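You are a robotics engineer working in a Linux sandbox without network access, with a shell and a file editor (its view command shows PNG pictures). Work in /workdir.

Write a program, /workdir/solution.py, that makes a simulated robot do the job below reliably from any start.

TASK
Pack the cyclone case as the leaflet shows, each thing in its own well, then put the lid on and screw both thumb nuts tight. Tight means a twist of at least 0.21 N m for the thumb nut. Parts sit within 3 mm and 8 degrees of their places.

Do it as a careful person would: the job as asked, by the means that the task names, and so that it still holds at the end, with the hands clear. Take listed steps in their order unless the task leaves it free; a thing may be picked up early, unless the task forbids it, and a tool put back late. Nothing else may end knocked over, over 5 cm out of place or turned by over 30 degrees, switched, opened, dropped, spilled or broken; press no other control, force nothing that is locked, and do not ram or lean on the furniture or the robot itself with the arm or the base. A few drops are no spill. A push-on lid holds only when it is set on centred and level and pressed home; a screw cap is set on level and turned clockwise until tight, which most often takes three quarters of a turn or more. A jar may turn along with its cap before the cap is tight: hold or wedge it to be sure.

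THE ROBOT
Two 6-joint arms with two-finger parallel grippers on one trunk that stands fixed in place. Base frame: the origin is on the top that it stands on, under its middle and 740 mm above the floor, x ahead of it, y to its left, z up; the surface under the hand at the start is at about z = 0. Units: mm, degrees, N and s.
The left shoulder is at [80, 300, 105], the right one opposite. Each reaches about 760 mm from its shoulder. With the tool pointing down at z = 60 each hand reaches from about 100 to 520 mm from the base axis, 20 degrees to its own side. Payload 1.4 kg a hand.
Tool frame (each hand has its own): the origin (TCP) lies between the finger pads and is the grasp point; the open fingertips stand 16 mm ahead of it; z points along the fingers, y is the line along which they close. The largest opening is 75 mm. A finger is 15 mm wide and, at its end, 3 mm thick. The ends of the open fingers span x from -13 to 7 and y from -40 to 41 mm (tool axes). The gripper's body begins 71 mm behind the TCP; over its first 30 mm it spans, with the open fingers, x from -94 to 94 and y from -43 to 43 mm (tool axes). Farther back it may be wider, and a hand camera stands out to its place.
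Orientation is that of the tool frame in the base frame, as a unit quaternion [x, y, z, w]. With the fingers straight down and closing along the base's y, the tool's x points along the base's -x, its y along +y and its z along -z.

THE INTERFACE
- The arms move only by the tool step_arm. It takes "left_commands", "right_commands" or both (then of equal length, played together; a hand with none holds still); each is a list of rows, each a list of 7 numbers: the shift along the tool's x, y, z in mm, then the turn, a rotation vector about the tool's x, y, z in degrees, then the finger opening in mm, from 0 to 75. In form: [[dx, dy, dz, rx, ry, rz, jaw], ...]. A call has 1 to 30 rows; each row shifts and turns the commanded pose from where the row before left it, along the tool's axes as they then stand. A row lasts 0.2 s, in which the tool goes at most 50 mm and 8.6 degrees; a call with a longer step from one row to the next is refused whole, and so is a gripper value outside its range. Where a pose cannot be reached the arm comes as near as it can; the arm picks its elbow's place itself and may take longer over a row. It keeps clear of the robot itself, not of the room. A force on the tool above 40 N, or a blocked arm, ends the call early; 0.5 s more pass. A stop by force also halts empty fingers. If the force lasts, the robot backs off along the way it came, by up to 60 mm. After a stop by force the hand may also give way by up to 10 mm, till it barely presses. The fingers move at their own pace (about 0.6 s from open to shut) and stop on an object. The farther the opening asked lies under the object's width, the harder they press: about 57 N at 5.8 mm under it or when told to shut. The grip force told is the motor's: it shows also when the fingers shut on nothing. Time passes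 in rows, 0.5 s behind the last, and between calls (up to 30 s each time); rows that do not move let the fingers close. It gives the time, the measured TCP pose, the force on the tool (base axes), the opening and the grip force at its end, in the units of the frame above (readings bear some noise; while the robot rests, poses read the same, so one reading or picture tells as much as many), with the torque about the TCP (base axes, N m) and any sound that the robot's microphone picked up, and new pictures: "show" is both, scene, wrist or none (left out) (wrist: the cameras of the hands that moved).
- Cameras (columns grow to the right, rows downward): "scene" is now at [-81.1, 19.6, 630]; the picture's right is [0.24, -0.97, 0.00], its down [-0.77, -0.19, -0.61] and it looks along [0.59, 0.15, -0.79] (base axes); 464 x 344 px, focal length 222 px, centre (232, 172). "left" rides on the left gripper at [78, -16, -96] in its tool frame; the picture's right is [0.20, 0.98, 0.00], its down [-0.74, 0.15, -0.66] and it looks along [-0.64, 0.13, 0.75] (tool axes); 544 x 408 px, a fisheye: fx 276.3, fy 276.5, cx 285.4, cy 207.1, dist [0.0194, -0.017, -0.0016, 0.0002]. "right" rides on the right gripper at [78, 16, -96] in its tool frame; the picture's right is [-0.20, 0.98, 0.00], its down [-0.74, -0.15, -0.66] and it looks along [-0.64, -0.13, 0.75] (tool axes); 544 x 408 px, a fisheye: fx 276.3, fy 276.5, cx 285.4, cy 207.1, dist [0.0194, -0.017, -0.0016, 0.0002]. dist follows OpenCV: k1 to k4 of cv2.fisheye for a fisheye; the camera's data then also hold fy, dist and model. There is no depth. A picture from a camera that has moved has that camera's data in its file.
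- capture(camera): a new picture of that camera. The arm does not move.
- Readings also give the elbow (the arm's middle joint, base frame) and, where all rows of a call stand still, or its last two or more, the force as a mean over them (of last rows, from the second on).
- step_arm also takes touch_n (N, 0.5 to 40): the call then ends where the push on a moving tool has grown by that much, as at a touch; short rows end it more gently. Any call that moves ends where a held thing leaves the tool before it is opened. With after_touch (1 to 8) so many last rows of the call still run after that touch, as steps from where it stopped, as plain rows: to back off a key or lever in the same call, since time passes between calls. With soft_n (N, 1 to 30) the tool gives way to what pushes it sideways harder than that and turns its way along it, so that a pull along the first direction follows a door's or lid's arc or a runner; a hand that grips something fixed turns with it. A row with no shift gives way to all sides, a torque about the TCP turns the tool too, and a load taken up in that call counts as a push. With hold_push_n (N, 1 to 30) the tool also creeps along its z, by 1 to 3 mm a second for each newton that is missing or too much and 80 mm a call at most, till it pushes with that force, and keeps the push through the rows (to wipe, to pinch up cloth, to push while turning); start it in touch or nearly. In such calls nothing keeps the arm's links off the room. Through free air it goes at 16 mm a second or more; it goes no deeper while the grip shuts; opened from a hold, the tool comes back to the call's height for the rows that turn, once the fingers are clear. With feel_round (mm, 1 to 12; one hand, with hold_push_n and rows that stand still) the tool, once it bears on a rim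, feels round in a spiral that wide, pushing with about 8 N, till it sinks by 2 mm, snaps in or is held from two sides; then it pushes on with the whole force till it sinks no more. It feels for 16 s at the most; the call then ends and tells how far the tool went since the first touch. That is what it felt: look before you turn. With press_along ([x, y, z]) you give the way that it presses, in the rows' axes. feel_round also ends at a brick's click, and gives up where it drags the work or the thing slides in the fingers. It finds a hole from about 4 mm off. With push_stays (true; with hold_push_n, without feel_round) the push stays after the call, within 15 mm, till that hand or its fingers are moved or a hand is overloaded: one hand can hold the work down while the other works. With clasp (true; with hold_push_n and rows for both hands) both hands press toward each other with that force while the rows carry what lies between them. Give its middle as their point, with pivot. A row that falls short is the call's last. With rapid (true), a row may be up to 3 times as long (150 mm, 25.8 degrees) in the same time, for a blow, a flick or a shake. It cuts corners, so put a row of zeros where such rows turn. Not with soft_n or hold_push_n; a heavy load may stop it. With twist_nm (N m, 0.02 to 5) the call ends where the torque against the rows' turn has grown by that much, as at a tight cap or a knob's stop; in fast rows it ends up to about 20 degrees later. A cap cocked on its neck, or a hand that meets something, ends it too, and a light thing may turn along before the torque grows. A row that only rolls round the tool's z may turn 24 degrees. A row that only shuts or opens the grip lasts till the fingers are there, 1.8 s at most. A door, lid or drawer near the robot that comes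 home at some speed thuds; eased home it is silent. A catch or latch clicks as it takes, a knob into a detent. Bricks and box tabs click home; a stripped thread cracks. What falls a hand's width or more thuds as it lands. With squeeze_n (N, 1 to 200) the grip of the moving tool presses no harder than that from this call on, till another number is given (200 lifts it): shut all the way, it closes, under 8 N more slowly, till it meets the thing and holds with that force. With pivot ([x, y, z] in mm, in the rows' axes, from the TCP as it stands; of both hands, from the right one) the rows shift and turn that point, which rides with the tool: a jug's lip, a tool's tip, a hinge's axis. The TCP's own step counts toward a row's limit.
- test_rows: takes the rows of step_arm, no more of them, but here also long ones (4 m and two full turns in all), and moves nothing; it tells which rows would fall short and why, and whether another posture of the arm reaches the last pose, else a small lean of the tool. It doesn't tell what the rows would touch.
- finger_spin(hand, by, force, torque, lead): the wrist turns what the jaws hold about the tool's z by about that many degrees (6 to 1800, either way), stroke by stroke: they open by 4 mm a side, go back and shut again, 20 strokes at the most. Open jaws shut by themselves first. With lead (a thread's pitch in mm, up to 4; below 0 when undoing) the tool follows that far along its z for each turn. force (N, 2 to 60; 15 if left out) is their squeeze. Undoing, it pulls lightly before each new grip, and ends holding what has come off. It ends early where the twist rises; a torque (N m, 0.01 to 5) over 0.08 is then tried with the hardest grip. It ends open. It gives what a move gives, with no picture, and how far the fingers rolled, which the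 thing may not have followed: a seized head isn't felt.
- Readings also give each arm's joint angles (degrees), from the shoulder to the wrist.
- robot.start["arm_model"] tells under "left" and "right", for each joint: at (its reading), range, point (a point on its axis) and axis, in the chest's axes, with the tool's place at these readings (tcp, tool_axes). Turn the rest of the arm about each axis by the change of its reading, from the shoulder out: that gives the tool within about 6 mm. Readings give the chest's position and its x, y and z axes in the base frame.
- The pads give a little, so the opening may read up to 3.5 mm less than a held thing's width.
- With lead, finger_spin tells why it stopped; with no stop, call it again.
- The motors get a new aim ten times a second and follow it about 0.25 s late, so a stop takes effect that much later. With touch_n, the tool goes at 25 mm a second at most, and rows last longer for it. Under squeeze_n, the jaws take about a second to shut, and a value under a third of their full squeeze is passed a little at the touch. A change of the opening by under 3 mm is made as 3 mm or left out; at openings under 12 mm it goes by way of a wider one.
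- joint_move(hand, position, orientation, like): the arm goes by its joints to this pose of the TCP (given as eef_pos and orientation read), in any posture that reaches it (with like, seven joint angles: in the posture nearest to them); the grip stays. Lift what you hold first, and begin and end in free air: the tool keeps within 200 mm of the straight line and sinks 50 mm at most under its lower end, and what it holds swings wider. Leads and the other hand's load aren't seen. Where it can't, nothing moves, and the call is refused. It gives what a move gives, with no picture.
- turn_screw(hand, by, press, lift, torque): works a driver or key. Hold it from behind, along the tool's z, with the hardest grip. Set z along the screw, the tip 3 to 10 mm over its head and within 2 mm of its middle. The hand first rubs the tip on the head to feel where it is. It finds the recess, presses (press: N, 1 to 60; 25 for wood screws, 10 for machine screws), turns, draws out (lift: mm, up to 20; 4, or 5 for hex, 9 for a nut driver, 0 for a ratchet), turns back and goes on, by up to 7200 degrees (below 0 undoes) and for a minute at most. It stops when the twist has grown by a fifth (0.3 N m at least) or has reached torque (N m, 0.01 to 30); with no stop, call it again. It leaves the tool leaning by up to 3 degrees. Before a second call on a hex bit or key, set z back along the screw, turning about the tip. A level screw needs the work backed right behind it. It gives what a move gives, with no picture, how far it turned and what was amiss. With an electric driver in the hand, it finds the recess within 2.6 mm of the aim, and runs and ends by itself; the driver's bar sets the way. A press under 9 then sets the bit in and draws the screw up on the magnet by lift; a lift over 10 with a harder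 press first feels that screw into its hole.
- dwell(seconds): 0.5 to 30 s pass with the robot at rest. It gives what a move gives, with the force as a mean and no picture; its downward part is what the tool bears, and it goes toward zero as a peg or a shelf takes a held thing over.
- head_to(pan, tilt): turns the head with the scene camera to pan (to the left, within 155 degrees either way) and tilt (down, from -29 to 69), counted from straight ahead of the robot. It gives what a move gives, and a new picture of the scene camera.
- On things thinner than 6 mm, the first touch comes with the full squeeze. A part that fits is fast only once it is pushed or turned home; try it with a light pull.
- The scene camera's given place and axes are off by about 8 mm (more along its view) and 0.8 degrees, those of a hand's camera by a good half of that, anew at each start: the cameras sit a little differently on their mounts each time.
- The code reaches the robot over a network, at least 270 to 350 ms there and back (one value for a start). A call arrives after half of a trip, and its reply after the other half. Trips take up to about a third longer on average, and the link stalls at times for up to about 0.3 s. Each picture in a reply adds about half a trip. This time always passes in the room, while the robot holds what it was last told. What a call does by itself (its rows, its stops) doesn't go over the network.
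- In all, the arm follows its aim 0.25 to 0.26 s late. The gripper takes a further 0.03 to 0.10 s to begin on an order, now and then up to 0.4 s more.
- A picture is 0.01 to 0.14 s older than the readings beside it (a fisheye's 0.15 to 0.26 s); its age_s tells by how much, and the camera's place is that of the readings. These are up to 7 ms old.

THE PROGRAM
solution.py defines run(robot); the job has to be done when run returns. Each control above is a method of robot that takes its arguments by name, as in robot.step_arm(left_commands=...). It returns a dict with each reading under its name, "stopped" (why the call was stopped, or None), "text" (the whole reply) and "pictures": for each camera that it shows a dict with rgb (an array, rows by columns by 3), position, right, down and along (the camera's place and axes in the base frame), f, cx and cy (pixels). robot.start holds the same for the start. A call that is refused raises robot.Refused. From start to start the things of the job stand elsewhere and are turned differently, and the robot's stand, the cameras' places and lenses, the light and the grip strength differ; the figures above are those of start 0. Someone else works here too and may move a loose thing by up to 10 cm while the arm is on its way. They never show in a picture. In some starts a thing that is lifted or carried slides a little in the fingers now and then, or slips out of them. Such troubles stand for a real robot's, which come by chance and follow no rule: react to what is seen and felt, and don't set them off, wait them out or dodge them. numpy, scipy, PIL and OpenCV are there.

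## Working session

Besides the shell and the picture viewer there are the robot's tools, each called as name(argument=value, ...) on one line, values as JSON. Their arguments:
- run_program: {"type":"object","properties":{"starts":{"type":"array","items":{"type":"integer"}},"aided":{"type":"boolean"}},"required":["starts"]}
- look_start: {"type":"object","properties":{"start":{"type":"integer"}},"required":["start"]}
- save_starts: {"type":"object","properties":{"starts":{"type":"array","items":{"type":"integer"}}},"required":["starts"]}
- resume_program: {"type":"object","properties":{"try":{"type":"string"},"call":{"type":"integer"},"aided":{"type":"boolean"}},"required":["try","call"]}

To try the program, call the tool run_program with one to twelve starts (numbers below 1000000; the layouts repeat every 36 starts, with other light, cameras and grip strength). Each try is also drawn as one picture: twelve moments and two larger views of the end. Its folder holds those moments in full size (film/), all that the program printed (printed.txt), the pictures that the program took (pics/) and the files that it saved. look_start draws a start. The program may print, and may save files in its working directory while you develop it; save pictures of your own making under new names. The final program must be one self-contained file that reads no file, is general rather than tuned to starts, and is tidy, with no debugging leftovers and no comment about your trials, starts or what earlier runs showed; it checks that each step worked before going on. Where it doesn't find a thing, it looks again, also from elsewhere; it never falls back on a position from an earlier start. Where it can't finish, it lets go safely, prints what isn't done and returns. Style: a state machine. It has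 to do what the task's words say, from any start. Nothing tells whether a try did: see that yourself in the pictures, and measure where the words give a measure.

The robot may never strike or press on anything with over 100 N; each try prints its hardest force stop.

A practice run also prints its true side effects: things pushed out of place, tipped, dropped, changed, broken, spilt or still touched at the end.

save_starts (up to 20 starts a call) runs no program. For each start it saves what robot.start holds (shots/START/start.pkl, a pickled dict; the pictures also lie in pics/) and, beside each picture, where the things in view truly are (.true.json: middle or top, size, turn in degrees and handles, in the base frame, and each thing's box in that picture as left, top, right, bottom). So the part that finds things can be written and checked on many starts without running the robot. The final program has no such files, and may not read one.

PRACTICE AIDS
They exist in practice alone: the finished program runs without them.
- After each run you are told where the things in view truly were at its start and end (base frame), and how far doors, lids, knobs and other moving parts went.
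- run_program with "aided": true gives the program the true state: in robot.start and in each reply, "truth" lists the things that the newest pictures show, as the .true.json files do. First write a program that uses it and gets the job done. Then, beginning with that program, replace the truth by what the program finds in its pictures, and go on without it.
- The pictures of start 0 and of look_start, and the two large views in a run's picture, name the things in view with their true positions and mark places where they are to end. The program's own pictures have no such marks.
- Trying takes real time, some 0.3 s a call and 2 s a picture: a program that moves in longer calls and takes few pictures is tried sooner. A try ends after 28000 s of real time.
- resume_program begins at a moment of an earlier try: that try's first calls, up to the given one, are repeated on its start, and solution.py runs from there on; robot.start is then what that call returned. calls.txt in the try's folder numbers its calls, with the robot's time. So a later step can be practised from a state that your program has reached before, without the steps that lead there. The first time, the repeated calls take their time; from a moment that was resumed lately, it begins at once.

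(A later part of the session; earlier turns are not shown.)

run_program(starts=[11,12,13,14,15,16,17,19,20,22], aided=true)

```text
start 11: the program ran to its end; ended at 1665 s after 677 calls; force stops 0; side effects: none; picture: runs/029_start11/film.png
truly, at the start (base frame, mm): cyclone case middle [350.0, 20.0, 51.0], turned -90.0 degrees; large battery middle [286.0, -318.0, 31.0], turned 29.0 degrees; large battery middle [305.0, -190.0, 31.0], turned -90.0 degrees; large battery middle [438.0, -294.0, 31.0], turned 98.0 degrees; large battery middle [433.0, -361.0, 31.0], turned -152.0 degrees; tablet tube middle [491.0, 235.0, 33.0], turned -111.0 degrees; antiseptic flask middle [490.0, 122.0, 33.0], turned -170.0 degrees; pocket radio middle [217.0, -216.0, 31.0], turned -12.0 degrees; pocket torch middle [196.0, -97.0, 15.0], turned 116.0 degrees; flat sardine tin middle [494.0, 31.0, 30.0], turned 90.0 degrees; flat sardine tin middle [373.0, -210.0, 30.0], turned -90.0 degrees; storm candle middle [523.0, 285.0, 29.0], turned 11.0 degrees; storm candle middle [208.0, 87.0, 29.0], turned 107.0 degrees; storm candle middle [242.0, 227.0, 29.0], turned -167.0 degrees; storm matchbox middle [335.0, -190.0, 27.0], turned -90.0 degrees; bandage roll middle [425.0, -150.0, 27.0], turned 90.0 degrees
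truly, at the end (base frame, mm): cyclone case middle [350.0, 20.0, 51.0], turned -90.0 degrees; orange lid middle [350.0, 20.0, 77.0], turned -90.0 degrees; thumb nut middle [350.0, -102.0, 99.0], turned 91.0 degrees; thumb nut middle [350.0, 142.0, 99.0], turned 11.0 degrees
The case is packed and closed.
packed 18 tight dict_values([np.int64(2280), np.int64(2280)]) setbacks 2 calls 677

start 12: the program ran to its end; ended at 1614 s after 696 calls; force stops 0; side effects: none; picture: runs/029_start12/film.png
truly, at the start (base frame, mm): cyclone case middle [403.0, 120.0, 51.0], turned -135.0 degrees; large battery middle [106.0, -49.0, 31.0], turned 140.0 degrees; large battery middle [227.0, 167.0, 31.0], turned -171.0 degrees; large battery middle [319.0, -80.0, 31.0], turned 41.0 degrees; large battery middle [404.0, -71.0, 31.0], turned 127.0 degrees; tablet tube middle [391.0, 307.0, 33.0], turned -48.0 degrees; antiseptic flask middle [618.0, 163.0, 33.0], turned 49.0 degrees; pocket radio middle [147.0, 62.0, 31.0], turned -37.0 degrees; pocket torch middle [202.0, 81.0, 15.0], turned -45.0 degrees; flat sardine tin middle [672.0, 223.0, 30.0], turned 126.0 degrees; flat sardine tin middle [241.0, -44.0, 30.0], turned -155.0 degrees; storm candle middle [755.0, 230.0, 29.0], turned -30.0 degrees; storm candle middle [351.0, 277.0, 29.0], turned 126.0 degrees; storm candle middle [469.0, 324.0, 29.0], turned -30.0 degrees; storm matchbox middle [355.0, -126.0, 27.0], turned -123.0 degrees; bandage roll middle [153.0, -113.0, 27.0], turned -97.0 degrees
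truly, at the end (base frame, mm): cyclone case middle [403.0, 120.0, 51.0], turned -135.0 degrees; orange lid middle [402.0, 120.0, 77.0], turned -135.0 degrees; thumb nut middle [316.0, 34.0, 99.0], turned -6.0 degrees; thumb nut middle [489.0, 207.0, 99.0], turned -141.0 degrees
The case is packed and closed.
packed 18 tight dict_values([np.int64(2280), np.int64(2240)]) setbacks 2 calls 696

start 13: the program ran to its end; ended at 2103 s after 904 calls; force stops 0; side effects: none; picture: runs/029_start13/film.png
truly, at the start (base frame, mm): cyclone case middle [403.0, 120.0, 51.0], turned -135.0 degrees; large battery middle [411.0, -68.0, 31.0], turned 35.0 degrees; large battery middle [252.0, -229.0, 31.0], turned -55.0 degrees; large battery middle [265.0, 18.0, 31.0], turned -135.0 degrees; large battery middle [280.0, -172.0, 31.0], turned 165.0 degrees; tablet tube middle [621.0, 137.0, 33.0], turned 101.0 degrees; antiseptic flask middle [500.0, 278.0, 33.0], turned 47.0 degrees; pocket radio middle [160.0, 7.0, 31.0], turned -32.0 degrees; pocket torch middle [174.0, 75.0, 15.0], turned -49.0 degrees; flat sardine tin middle [613.0, 219.0, 30.0], turned -132.0 degrees; flat sardine tin middle [265.0, -79.0, 30.0], turned -151.0 degrees; storm candle middle [654.0, 183.0, 29.0], turned -14.0 degrees; storm candle middle [390.0, 314.0, 29.0], turned -125.0 degrees; storm candle middle [720.0, 266.0, 29.0], turned 11.0 degrees; storm matchbox middle [229.0, -44.0, 27.0], turned -132.0 degrees; bandage roll middle [215.0, 140.0, 27.0], turned -71.0 degrees
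truly, at the end (base frame, mm): cyclone case middle [403.0, 120.0, 51.0], turned -135.0 degrees; orange lid middle [403.0, 121.0, 77.0], turned -135.0 degrees; thumb nut middle [489.0, 207.0, 99.0], turned 127.0 degrees; thumb nut middle [317.0, 34.0, 99.0], turned -43.0 degrees
The case is packed and closed.
packed 18 tight dict_values([np.int64(2280), np.int64(2210)]) setbacks 7 calls 904

start 14: the program ran to its end; ended at 1706 s after 703 calls; force stops 0; side effects: none; picture: runs/029_start14/film.png
truly, at the start (base frame, mm): cyclone case middle [403.0, 120.0, 51.0], turned -135.0 degrees; large battery middle [285.0, -138.0, 31.0], turned 41.0 degrees; large battery middle [193.0, -27.0, 31.0], turned -147.0 degrees; large battery middle [254.0, 14.0, 31.0], turned -140.0 degrees; large battery middle [123.0, -121.0, 31.0], turned -160.0 degrees; tablet tube middle [715.0, 220.0, 33.0], turned -63.0 degrees; antiseptic flask middle [654.0, 187.0, 33.0], turned 14.0 degrees; pocket radio middle [173.0, 53.0, 31.0], turned -45.0 degrees; pocket torch middle [202.0, 81.0, 15.0], turned -45.0 degrees; flat sardine tin middle [605.0, 216.0, 30.0], turned -135.0 degrees; flat sardine tin middle [264.0, -45.0, 30.0], turned -136.0 degrees; storm candle middle [351.0, 271.0, 29.0], turned 149.0 degrees; storm candle middle [439.0, 342.0, 29.0], turned -112.0 degrees; storm candle middle [489.0, 286.0, 29.0], turned -117.0 degrees; storm matchbox middle [217.0, 146.0, 27.0], turned 28.0 degrees; bandage roll middle [336.0, -53.0, 27.0], turned 45.0 degrees
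truly, at the end (base frame, mm): cyclone case middle [402.0, 121.0, 51.0], turned -135.0 degrees; orange lid middle [403.0, 122.0, 77.0], turned -135.0 degrees; thumb nut middle [316.0, 34.0, 99.0], turned 34.0 degrees; thumb nut middle [489.0, 207.0, 99.0], turned -77.0 degrees
The case is packed and closed.
packed 18 tight dict_values([np.int64(2280), np.int64(2240)]) setbacks 1 calls 703

start 15: the program ran to its end; ended at 1201 s after 484 calls; force stops 0; side effects: none; picture: runs/029_start15/film.png
truly, at the start (base frame, mm): cyclone case middle [403.0, 120.0, 51.0], turned -135.0 degrees; large battery middle [241.0, -131.0, 31.0], turned -58.0 degrees; large battery middle [223.0, 4.0, 31.0], turned -135.0 degrees; large battery middle [222.0, 155.0, 31.0], turned -62.0 degrees; large battery middle [233.0, -229.0, 31.0], turned -20.0 degrees; tablet tube middle [699.0, 215.0, 33.0], turned 11.0 degrees; antiseptic flask middle [533.0, 58.0, 33.0], turned 26.0 degrees; pocket radio middle [148.0, 9.0, 31.0], turned -57.0 degrees; pocket torch middle [191.0, 80.0, 15.0], turned -42.0 degrees; flat sardine tin middle [661.0, 276.0, 30.0], turned 31.0 degrees; flat sardine tin middle [265.0, -39.0, 30.0], turned -135.0 degrees; storm candle middle [439.0, 360.0, 29.0], turned -150.0 degrees; storm candle middle [507.0, 284.0, 29.0], turned 89.0 degrees; storm candle middle [588.0, 183.0, 29.0], turned -63.0 degrees; storm matchbox middle [244.0, -18.0, 27.0], turned -135.0 degrees; bandage roll middle [336.0, -53.0, 27.0], turned 45.0 degrees
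truly, at the end (base frame, mm): cyclone case middle [403.0, 120.0, 51.0], turned -135.0 degrees; large battery middle [532.0, 148.0, 43.0], turned -82.0 degrees; large battery middle [471.0, 88.0, 43.0], turned -53.0 degrees; large battery middle [439.0, 56.0, 43.0], turned 107.0 degrees; large battery middle [501.0, 119.0, 43.0], turned 102.0 degrees; tablet tube middle [408.0, 26.0, 45.0], turned -11.0 degrees; antiseptic flask middle [378.0, -6.0, 45.0], turned 26.0 degrees; pocket radio middle [459.0, 146.0, 43.0], turned -135.0 degrees; pocket torch middle [379.0, 65.0, 41.0], turned -135.0 degrees; flat sardine tin middle [661.0, 276.0, 30.0], turned 31.0 degrees; flat sardine tin middle [306.0, -69.0, 12.0], turned -127.0 degrees; storm candle middle [439.0, 360.0, 29.0], turned -150.0 degrees; storm candle middle [507.0, 284.0, 29.0], turned 89.0 degrees; storm candle middle [588.0, 183.0, 29.0], turned -63.0 degrees; storm matchbox middle [244.0, -18.0, 27.0], turned -135.0 degrees; bandage roll middle [388.0, -91.0, 18.0], turned 53.0 degrees
Not done: tin, tin, candle, candle, candle, bandage, matchbox, lid, nut, nut
packed 8 tight dict_values([]) setbacks 3 calls 484

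start 16: the program ran to its end; ended at 2411 s after 1082 calls; force stops 0; side effects: none; picture: runs/029_start16/film.png
truly, at the start (base frame, mm): cyclone case middle [403.0, 120.0, 51.0], turned -135.0 degrees; large battery middle [167.0, -232.0, 31.0], turned 31.0 degrees; large battery middle [247.0, 11.0, 31.0], turned -52.0 degrees; large battery middle [488.0, 14.0, 31.0], turned -105.0 degrees; large battery middle [185.0, -117.0, 31.0], turned -142.0 degrees; tablet tube middle [338.0, 276.0, 33.0], turned 153.0 degrees; antiseptic flask middle [506.0, 244.0, 33.0], turned -45.0 degrees; pocket radio middle [168.0, 1.0, 31.0], turned -27.0 degrees; pocket torch middle [165.0, 94.0, 15.0], turned -51.0 degrees; flat sardine tin middle [613.0, 218.0, 30.0], turned 40.0 degrees; flat sardine tin middle [263.0, -51.0, 30.0], turned -134.0 degrees; storm candle middle [477.0, 272.0, 29.0], turned -135.0 degrees; storm candle middle [723.0, 210.0, 29.0], turned 81.0 degrees; storm candle middle [397.0, 335.0, 29.0], turned -121.0 degrees; storm matchbox middle [242.0, 173.0, 27.0], turned 15.0 degrees; bandage roll middle [336.0, -53.0, 27.0], turned 45.0 degrees
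truly, at the end (base frame, mm): cyclone case middle [403.0, 120.0, 51.0], turned -135.0 degrees; orange lid middle [403.0, 120.0, 76.0], turned -135.0 degrees; thumb nut middle [316.0, 34.0, 99.0], turned 59.0 degrees; thumb nut middle [489.0, 206.0, 99.0], turned 41.0 degrees
The case is packed and closed.
packed 18 tight dict_values([np.int64(2280), np.int64(2250)]) setbacks 7 calls 1082

start 17: the program ran to its end; ended at 2537 s after 1089 calls; force stops 0; side effects: none; picture: runs/029_start17/film.png
truly, at the start (base frame, mm): cyclone case middle [403.0, 120.0, 51.0], turned -135.0 degrees; large battery middle [390.0, -83.0, 31.0], turned -11.0 degrees; large battery middle [223.0, 4.0, 31.0], turned -135.0 degrees; large battery middle [265.0, 18.0, 31.0], turned -135.0 degrees; large battery middle [194.0, -210.0, 31.0], turned 170.0 degrees; tablet tube middle [616.0, 200.0, 33.0], turned -54.0 degrees; antiseptic flask middle [531.0, 259.0, 33.0], turned -22.0 degrees; pocket radio middle [157.0, 59.0, 31.0], turned -57.0 degrees; pocket torch middle [205.0, 141.0, 15.0], turned 62.0 degrees; flat sardine tin middle [718.0, 232.0, 30.0], turned 33.0 degrees; flat sardine tin middle [261.0, -58.0, 30.0], turned -136.0 degrees; storm candle middle [477.0, 272.0, 29.0], turned -135.0 degrees; storm candle middle [391.0, 324.0, 29.0], turned -108.0 degrees; storm candle middle [352.0, 278.0, 29.0], turned -51.0 degrees; storm matchbox middle [434.0, -44.0, 27.0], turned -56.0 degrees; bandage roll middle [336.0, -53.0, 27.0], turned 45.0 degrees
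truly, at the end (base frame, mm): cyclone case middle [403.0, 120.0, 51.0], turned -135.0 degrees; orange lid middle [404.0, 121.0, 77.0], turned -135.0 degrees; thumb nut middle [316.0, 34.0, 99.0], turned 97.0 degrees; thumb nut middle [474.0, 178.0, 99.0], turned -142.0 degrees
Not done: nut
packed 17 tight dict_values([np.int64(2280)]) setbacks 7 calls 1089

start 19: the program ran to its end; ended at 1595 s after 687 calls; force stops 0; side effects: none; picture: runs/029_start19/film.png
truly, at the start (base frame, mm): cyclone case middle [403.0, 120.0, 51.0], turned -135.0 degrees; large battery middle [278.0, -85.0, 31.0], turned 136.0 degrees; large battery middle [223.0, 4.0, 31.0], turned -135.0 degrees; large battery middle [546.0, 65.0, 31.0], turned 127.0 degrees; large battery middle [388.0, -92.0, 31.0], turned 126.0 degrees; tablet tube middle [559.0, 214.0, 33.0], turned -104.0 degrees; antiseptic flask middle [376.0, 284.0, 33.0], turned 20.0 degrees; pocket radio middle [146.0, 44.0, 31.0], turned -32.0 degrees; pocket torch middle [192.0, 85.0, 15.0], turned -43.0 degrees; flat sardine tin middle [641.0, 191.0, 30.0], turned -135.0 degrees; flat sardine tin middle [265.0, -39.0, 30.0], turned -135.0 degrees; storm candle middle [425.0, -49.0, 29.0], turned 158.0 degrees; storm candle middle [523.0, 275.0, 29.0], turned -6.0 degrees; storm candle middle [476.0, 322.0, 29.0], turned 142.0 degrees; storm matchbox middle [247.0, 187.0, 27.0], turned 65.0 degrees; bandage roll middle [343.0, -64.0, 27.0], turned 45.0 degrees
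truly, at the end (base frame, mm): cyclone case middle [403.0, 120.0, 51.0], turned -135.0 degrees; orange lid middle [402.0, 121.0, 77.0], turned -135.0 degrees; thumb nut middle [317.0, 34.0, 99.0], turned -138.0 degrees; thumb nut middle [489.0, 207.0, 99.0], turned -71.0 degrees
The case is packed and closed.
packed 18 tight dict_values([np.int64(2280), np.int64(2240)]) setbacks 2 calls 687

start 20: the program ran to its end; ended at 1757 s after 752 calls; force stops 0; side effects: none; picture: runs/029_start20/film.png
truly, at the start (base frame, mm): cyclone case middle [434.0, 95.0, 51.0], turned -136.0 degrees; large battery middle [235.0, -202.0, 31.0], turned 140.0 degrees; large battery middle [223.0, 4.0, 31.0], turned -135.0 degrees; large battery middle [265.0, 18.0, 31.0], turned -135.0 degrees; large battery middle [167.0, -79.0, 31.0], turned -123.0 degrees; tablet tube middle [653.0, 165.0, 33.0], turned 170.0 degrees; antiseptic flask middle [588.0, 204.0, 33.0], turned -147.0 degrees; pocket radio middle [142.0, 61.0, 31.0], turned -39.0 degrees; pocket torch middle [242.0, 139.0, 15.0], turned -115.0 degrees; flat sardine tin middle [734.0, 261.0, 30.0], turned 81.0 degrees; flat sardine tin middle [246.0, -80.0, 30.0], turned -130.0 degrees; storm candle middle [364.0, 273.0, 29.0], turned 179.0 degrees; storm candle middle [535.0, 259.0, 29.0], turned 129.0 degrees; storm candle middle [457.0, 320.0, 29.0], turned -129.0 degrees; storm matchbox middle [336.0, -61.0, 27.0], turned 51.0 degrees; bandage roll middle [362.0, -97.0, 27.0], turned 133.0 degrees
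truly, at the end (base frame, mm): cyclone case middle [434.0, 95.0, 51.0], turned -135.0 degrees; orange lid middle [433.0, 95.0, 77.0], turned -135.0 degrees; thumb nut middle [520.0, 181.0, 99.0], turned 155.0 degrees; thumb nut middle [347.0, 9.0, 99.0], turned 54.0 degrees
The case is packed and closed.
packed 18 tight dict_values([np.int64(2280), np.int64(2240)]) setbacks 1 calls 752

start 22: the program ran to its end; ended at 1730 s after 746 calls; force stops 0; side effects: none; picture: runs/029_start22/film.png
truly, at the start (base frame, mm): cyclone case middle [403.0, 120.0, 51.0], turned -135.0 degrees; large battery middle [533.0, 54.0, 31.0], turned 55.0 degrees; large battery middle [225.0, 147.0, 31.0], turned 26.0 degrees; large battery middle [265.0, 18.0, 31.0], turned -135.0 degrees; large battery middle [185.0, -29.0, 31.0], turned -38.0 degrees; tablet tube middle [406.0, 314.0, 33.0], turned 106.0 degrees; antiseptic flask middle [536.0, 254.0, 33.0], turned -73.0 degrees; pocket radio middle [140.0, 71.0, 31.0], turned -56.0 degrees; pocket torch middle [202.0, 81.0, 15.0], turned -45.0 degrees; flat sardine tin middle [638.0, 218.0, 30.0], turned -17.0 degrees; flat sardine tin middle [226.0, -70.0, 30.0], turned -144.0 degrees; storm candle middle [776.0, 223.0, 29.0], turned 4.0 degrees; storm candle middle [492.0, 339.0, 29.0], turned 118.0 degrees; storm candle middle [585.0, 305.0, 29.0], turned -22.0 degrees; storm matchbox middle [88.0, -110.0, 27.0], turned -13.0 degrees; bandage roll middle [327.0, -53.0, 27.0], turned 21.0 degrees
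truly, at the end (base frame, mm): cyclone case middle [403.0, 120.0, 51.0], turned -135.0 degrees; orange lid middle [402.0, 121.0, 77.0], turned -135.0 degrees; thumb nut middle [317.0, 34.0, 99.0], turned -134.0 degrees; thumb nut middle [489.0, 207.0, 99.0], turned -86.0 degrees
The case is packed and closed.
packed 18 tight dict_values([np.int64(2280), np.int64(2340)]) setbacks 0 calls 746
```

```bash
cd /workdir; ls; grep "SETBACK\|DROP" runs/029_start*/log.txt | cut -c1-220 | head -80
```

```text
__pycache__
ba0.pkl
ba0.py
ba1.py
build.sh
cal0.py
cal1.py
col.py
col2.py
col3.py
col_018.pkl
col_025_start10.pkl
col_025_start3.pkl
col_025_start4.pkl
col_025_start5.pkl
col_025_start6.pkl
col_025_start7.pkl
col_025_start8.pkl
col_025_start9.pkl
colours.pkl
conv.py
crops.py
crops0.py
dev.py
droop.pkl
droop.py
droop2.py
dv.py
e1.py
ed.py
ex1.py
ex_lib.py
fake.py
fitlid.py
fitnut.py
fitp.py
kin0.py
lag.py
lag2.py
layouts.py
lib.py
noise.py
old
params.pkl
pics
replay.py
rp.py
rr.py
runs
shots
solution.py
spy.py
src
st.py
start0
t.py
t1.py
tdet.py
tdet2.py
tfall.py
tgood.py
tplan.py
track.pkl
train.py
tscene.py
v
vis0.py
vv.py
x1.py
x10.py
x2.py
x3.py
x4.py
x5.py
x6.py
x7.py
x8.py
x9.py
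runs/029_start11/log.txt:[182 416] DROP radio
runs/029_start11/log.txt:[185 422] SETBACK lift Setback('dropped on purpose')
runs/029_start11/log.txt:[324 744] DROP candle
runs/029_start11/log.txt:[327 750] SETBACK lift Setback('dropped on purpose')
runs/029_start12/log.txt:[355 740] SETBACK fit Setback("the candle doesn't go into its seat")
runs/029_start12/log.txt:[457 932] SETBACK lift Setback('stopped in row 4 (left hand): the held thing left the tool; the commanded pose is now the measured one')
runs/029_start13/log.txt:[442 928] SETBACK fit Setback("the candle doesn't go into its seat")
runs/029_start13/log.txt:[497 1025] SETBACK fit Setback("the candle doesn't go into its seat")
runs/029_start13/log.txt:[536 1103] SETBACK approach Setback("the bandage doesn't show clearly")
runs/029_start13/log.txt:[547 1126] DROP matchbox
runs/029_start13/log.txt:[550 1134] SETBACK lift Setback('dropped on purpose')
runs/029_start13/log.txt:[558 1153] SETBACK approach Setback("the bandage doesn't show clearly")
runs/029_start13/log.txt:[770 1728] SETBACK approach Setback("the nut doesn't show clearly")
runs/029_start13/log.txt:[778 1740] SETBACK approach Setback("the nut doesn't show clearly")
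runs/029_start14/log.txt:[403 888] SETBACK approach Setback("the bandage doesn't show clearly")
runs/029_start15/log.txt:[164 403] SETBACK approach Setback("the flask doesn't show clearly")
runs/029_start15/log.txt:[227 519] SETBACK fit Setback("the flask doesn't go into its seat")
runs/029_start15/log.txt:[333 747] DROP tin
runs/029_start15/log.txt:[336 752] SETBACK lift Setback('dropped on purpose')
runs/029_start16/log.txt:[264 577] SETBACK fit Setback("the torch doesn't go into its seat")
runs/029_start16/log.txt:[319 676] SETBACK fit Setback("the torch doesn't go into its seat")
runs/029_start16/log.txt:[386 802] SETBACK fit Setback("the torch doesn't go into its seat")
runs/029_start16/log.txt:[436 899] SETBACK lift Setback('stopped in row 4 (left hand): the held thing left the tool; the commanded pose is now the measured one')
runs/029_start16/log.txt:[625 1291] SETBACK fit Setback("the candle doesn't go into its seat")
runs/029_start16/log.txt:[684 1398] SETBACK fit Setback("the candle doesn't go into its seat")
runs/029_start16/log.txt:[962 2080] SETBACK fit Setback("the nut doesn't go into its seat")
runs/029_start17/log.txt:[889 2116] DROP nut
runs/029_start17/log.txt:[892 2121] SETBACK lift Setback('dropped on purpose')
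runs/029_start17/log.txt:[933 2226] SETBACK approach Setback("the nut doesn't show clearly")
runs/029_start17/log.txt:[945 2251] SETBACK grip Setback('the fingers shut to 30.8 mm on the nut')
runs/029_start17/log.txt:[959 2283] SETBACK grip Setback('the fingers shut to 30.6 mm on the nut')
runs/029_start17/log.txt:[1042 2443] SETBACK fit Setback("the nut doesn't go into its seat")
runs/029_start17/log.txt:[1059 2478] SETBACK grip Setback('the fingers shut to 21.6 mm on the nut')
runs/029_start17/log.txt:[1084 2528] SETBACK release Setback("the nut doesn't sit in its seat")
runs/029_start19/log.txt:[126 287] DROP flask
runs/029_start19/log.txt:[129 293] SETBACK lift Setback('dropped on purpose')
runs/029_start19/log.txt:[403 844] DROP matchbox
runs/029_start19/log.txt:[406 852] SETBACK lift Setback('dropped on purpose')
runs/029_start20/log.txt:[275 576] SETBACK fit Setback("the radio doesn't go into its seat")
```

```bash
cd /workdir; wc -l src/*.py spy.py dev.py x10.py; cat build.sh; cat x10.py; cat dev.py; cat spy.py; tail -3 v/mem.txt
```

```text
   162 src/a_geom.py
    28 src/b_colours.py
   135 src/b_model.py
   130 src/b_zkit.py
   707 src/c_vision.py
   270 src/d_move.py
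   216 src/d_plan.py
   523 src/e_job.py
    26 spy.py
    93 dev.py
     3 x10.py
  2293 total
#!/bin/bash
# ./build.sh [extra files...]  -> lib.py always; solution.py = lib + extras when extras are given or "final"
cd /workdir
cat src/[a-e]_*.py > lib.py
if [ "$1" = final ]; then cp lib.py solution.py; elif [ -n "$1" ]; then cat lib.py "$@" > solution.py; fi
STOP_AT=lambda j: j.robot.n>1100 or sum(j.setbacks.values())>22
_n=int(os.getcwd().split('start')[-1])%36
DROP.update({11:{'radio':1,'candle':2},13:{'battery':2,'matchbox':1},15:{'tin':1,'tube':2},17:{'bandage':2,'nut':2},19:{'flask':2,'matchbox':2}}.get(_n,{}))
import sys, types, os, io, json
STOP_AT = RESUME = None; DROP = {}
def _pid(o):
    if isinstance(o, Shape):
        for k, v in SHAPES.items():
            if v is o: return ('shape', k)
        for k, v in enumerate(FINGERS):
            if v is o: return ('finger', k)
    if isinstance(o, Spy): return ('robot', 0)
    if isinstance(o, type) and globals().get(o.__name__) is o and o.__module__ == __name__: return ('class', o.__name__)
def dump(job, path):
    with open(path, 'wb') as f:
        p = pickle.Pickler(f, 2); p.persistent_id = _pid
        def red(o): return (getattr, (o.__self__, o.__func__.__name__))
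        p.dispatch_table = {types.MethodType: red}
        d = dict(job.__dict__); d['state'] = job.state.__name__; p.dump(d)
class OldStation(Station):
    def __new__(c, *a): return Station(*a) if len(a) == 8 else Station(*a[:4], a[4] - 20, *a[4:])
def load(path, robot):
    u = pickle.Unpickler(open(path, 'rb'))
    u.persistent_load = lambda k: {'shape': SHAPES.get, 'finger': lambda i: FINGERS[i], 'robot': lambda _: robot, 'class': lambda n: OldStation if n == 'Station' else globals().get(n)}[k[0]](k[1])
    job = Dev.__new__(Dev); job.__dict__.update(u.load()); job.state = getattr(job, job.state); return job
def F(v, n=1): return '[' + ' '.join('%.*f' % (n, x) for x in np.ravel(v)) + ']'
class Dev(Job):
    def say(s, *a): log('[%d %.0f]' % (s.robot.n, s.robot.last['t'] if hasattr(s.robot, 'last') else 0), *a)
    def true(s, b):
        c = [t for t in s.robot.truth or [] if NAME.get(t['name']) == b.kind]
        return min(c, key=lambda t: norm(np.array(t['centre']) - b.middle())) if c else None
    def cmp(s, b):
        c = s.true(s.world.case)
        if c: s.C = tpose(c)
        t = s.true(b); f = b.fit; o = '%s %s ' % (b.kind, b.status) + ('fit %.1f %.0f/%d ' % (f.gain / f.area, f.support, f.marks) if f else 'unseen ')
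        if not t or not hasattr(s, 'C'): return o
        e = apply(inv(s.world.case.pose()), b.middle()[None])[0]; tt = apply(inv(s.C), np.array([t['centre']]))[0]
        return o + 'err %s tilt %.0f/%s' % (F(e - tt), between(b.pose()[:3, 2], Z), t['tilt'])
    def look(s, kinds=()):
        t = time.process_time(); before = set(s.world.present()); v = super().look(kinds); now = set(s.world.present())
        s.say('   look', s.cmp(s.plan.body) if s.plan and s.state.__name__ not in ('survey', 'inspect') else '', *['+' + b.kind + F(b.middle(), 0) for b in now - before], *['-' + b.kind for b in before - now])
        return v
    def lower(s, height, *a, **k):
        r = super().lower(height, *a, **k)
        if s.plan.seat: s.say('   lower %.0f foot' % height, F(s.foot()), 'tilt %.1f' % between(s.plan.body.pose()[:3, 2], Z), 'F', F(s.arm.reading('contact_force'), 0))
        return r
    def plunge(s, high, low, *a, **k):
        arm = s.arm; drive = arm.drive; tip = k.get('tip', EYE); trace = []
        def spy(aims, **o):
            r = drive(aims, **o); trace.append(arm.miss(high, tip)); return r
        arm.drive = spy
        try: super().plunge(high, low, *a, **k)
        finally: del arm.drive
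        s.say('   plunge', s.state.__name__, s.plan.body.kind, *[F(t[2:]) for t in trace[:-1]], '->', F(arm.miss(low, tip)[2:]), 'F', F(arm.reading('contact_force'), 0))
    def shut(s, *a):
        super().shut(*a); s.robot.torques = []
    def tighten(s):
        r = super().tighten(); t = s.true(s.plan.body); s.say('   torques', s.robot.torques, t and t['yaw']); return r
    def grip(s):
        s.say('   at', F(s.arm.miss(s.plan.body.pose() @ s.station.hold)[3:]) if not s.plan.body.round else '')
        return super().grip()
    def lift(s):
        b = s.plan.body; how = DROP.pop(b.kind, None)
        if not how: return super().lift()
        arm = s.arm; T = arm.pose(); up = shift(z=25 if b.kind != 'nut' else 30) @ T
        for a in (how, -how):
            tilted = about(place(up), twist(np.r_[b.pose()[:3, abs(a) - 1] * np.sign(a) * 52, 0, 0, 0])) @ up
            q, spare = reachable(s.world, arm.hand, tilted[None])
            if spare[0] > 1 and Room(s.world, arm.hand).rest(q)[0] > 0: break
        else: DROP[b.kind] = how; return super().lift()
        s.move(up, tilted); s.say('DROP', b.kind); arm.set_jaw(70); arm.straight(shift(z=50) @ arm.pose()); arm.set_jaw(0); raise Setback('dropped on purpose')
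    def step(s):
        name = s.state.__name__
        if name not in ('survey', 'grip', 'sink', 'lift', 'screw'): dump(s, 'ck_%04d_%s.pkl' % (s.robot.n, name))
        t = time.process_time(); n = sum(s.setbacks.values())
        try: s.state = s.state()
        except (Setback, s.robot.Refused) as e:
            s.say('SETBACK', name, repr(e)[:200]); s.setbacks[s.plan and s.plan.body] += 1; s.state = s.recover
        p = s.plan; more = ''
        if name == 'choose' and p and s.state == s.approach:
            more = '%s %s cost %.0f lean %.0f open %.0f at %s -> %s' % (p.body.kind, p.pick.hand, p.cost, between((p.pick.pose @ p.pick.hold)[:3, 2], -Z), p.pick.opening, F(p.body.middle(), 0), p.seat[1:3] if p.seat else 'table' + F(place(p.goal), 0))
        if name == 'survey' and s.state == s.choose: more = ' | '.join(s.cmp(b) for b in s.world.present() if s.true(b) and 0)
        if name == 'screw': more = '%s %s %s' % (F(p.stroke, 0), s.robot.twisted, s.true(p.body) and [s.true(p.body)[k] for k in ('foot_top_z', 'yaw')])
        if name == 'grip': more = s.arm.reading('width')
        s.say(name, '>', s.state and s.state.__name__, more, 'cpu %.0f' % (time.process_time() - t))
        if STOP_AT and STOP_AT(s): s.state = None
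def run(robot):
    rb = Spy(robot)
    try:
        ck = RESUME and robot.start['t'] > 1 and __import__('glob').glob('/workdir/runs/%s*/ck_%04d_%s.pkl' % RESUME)[0]
        if ck:
            job = load(ck, rb); rb.n = int(os.path.basename(ck)[3:7]); open('base.txt', 'w').write(str(rb.n))
        else: job = Dev(rb)
        job.run()
        print('packed', len(job.packed), 'tight', dict(job.turned).values(), 'setbacks', sum(job.setbacks.values()), 'calls', rb.n)
    except Exception: log(traceback.format_exc()); print(traceback.format_exc()[-600:])


# ---- dev only
import pickle, time, traceback
np.set_printoptions(precision=2, suppress=True, linewidth=170)
NAME = {'cyclone case': 'case', 'large battery': 'battery', 'tablet tube': 'tube', 'antiseptic flask': 'flask', 'pocket radio': 'radio', 'pocket torch': 'torch', 'flat sardine tin': 'tin', 'storm candle': 'candle', 'storm matchbox': 'matchbox', 'bandage roll': 'bandage', 'orange lid': 'lid', 'thumb nut': 'nut'}
def tpose(t): return shift(t['centre'][0], t['centre'][1], t['foot_top_z'][0]) @ turn(2, t['yaw'])
class Spy:
    def __init__(s, robot):
        s.rb = robot; s.start = robot.start; s.Refused = robot.Refused; s.f = open('calls.pkl', 'wb'); s.n = 0; s.keep('start', {}, robot.start); s.truth = robot.start.get('truth'); s.last = robot.start; s.torques = []; s.twisted = None
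    def keep(s, name, k, r):
        r = dict(r); r['pictures'] = {c: {a: b for a, b in p.items() if a != 'rgb'} for c, p in r.get('pictures', {}).items()}
        pickle.dump((name, k, r), s.f); s.f.flush()
    def __getattr__(s, name):
        def call(**k):
            r = getattr(s.rb, name)(**k); s.n += 1; s.keep(name, k, r); s.truth = r.get('truth'); s.last = r
            h = 'left' if 'left_commands' in k else 'right'
            if 'twist_nm' in k: s.twisted = r[h + '_moment'], r[h + '_contact_force'], bool(r['stopped'])
            if len(k.get(h + '_commands', ())) == 3: s.torques.append(r[h + '_moment'][2])
            if r.get('sound') or 'sound' in r['text']: log('      SOUND', r.get('sound'), [l for l in r['text'].split('\n') if 'sound' in l])
            return r
        return call
LOG = None
def log(*a):
    global LOG
    LOG = LOG or open('log.txt', 'w'); print(*a, file=LOG, flush=True)
10:11:17
Mem:            3984         397        2909          13         922        3587
 10:11:17 up 11:13,  0 users,  load average: 0.67, 0.17, 0.11
```

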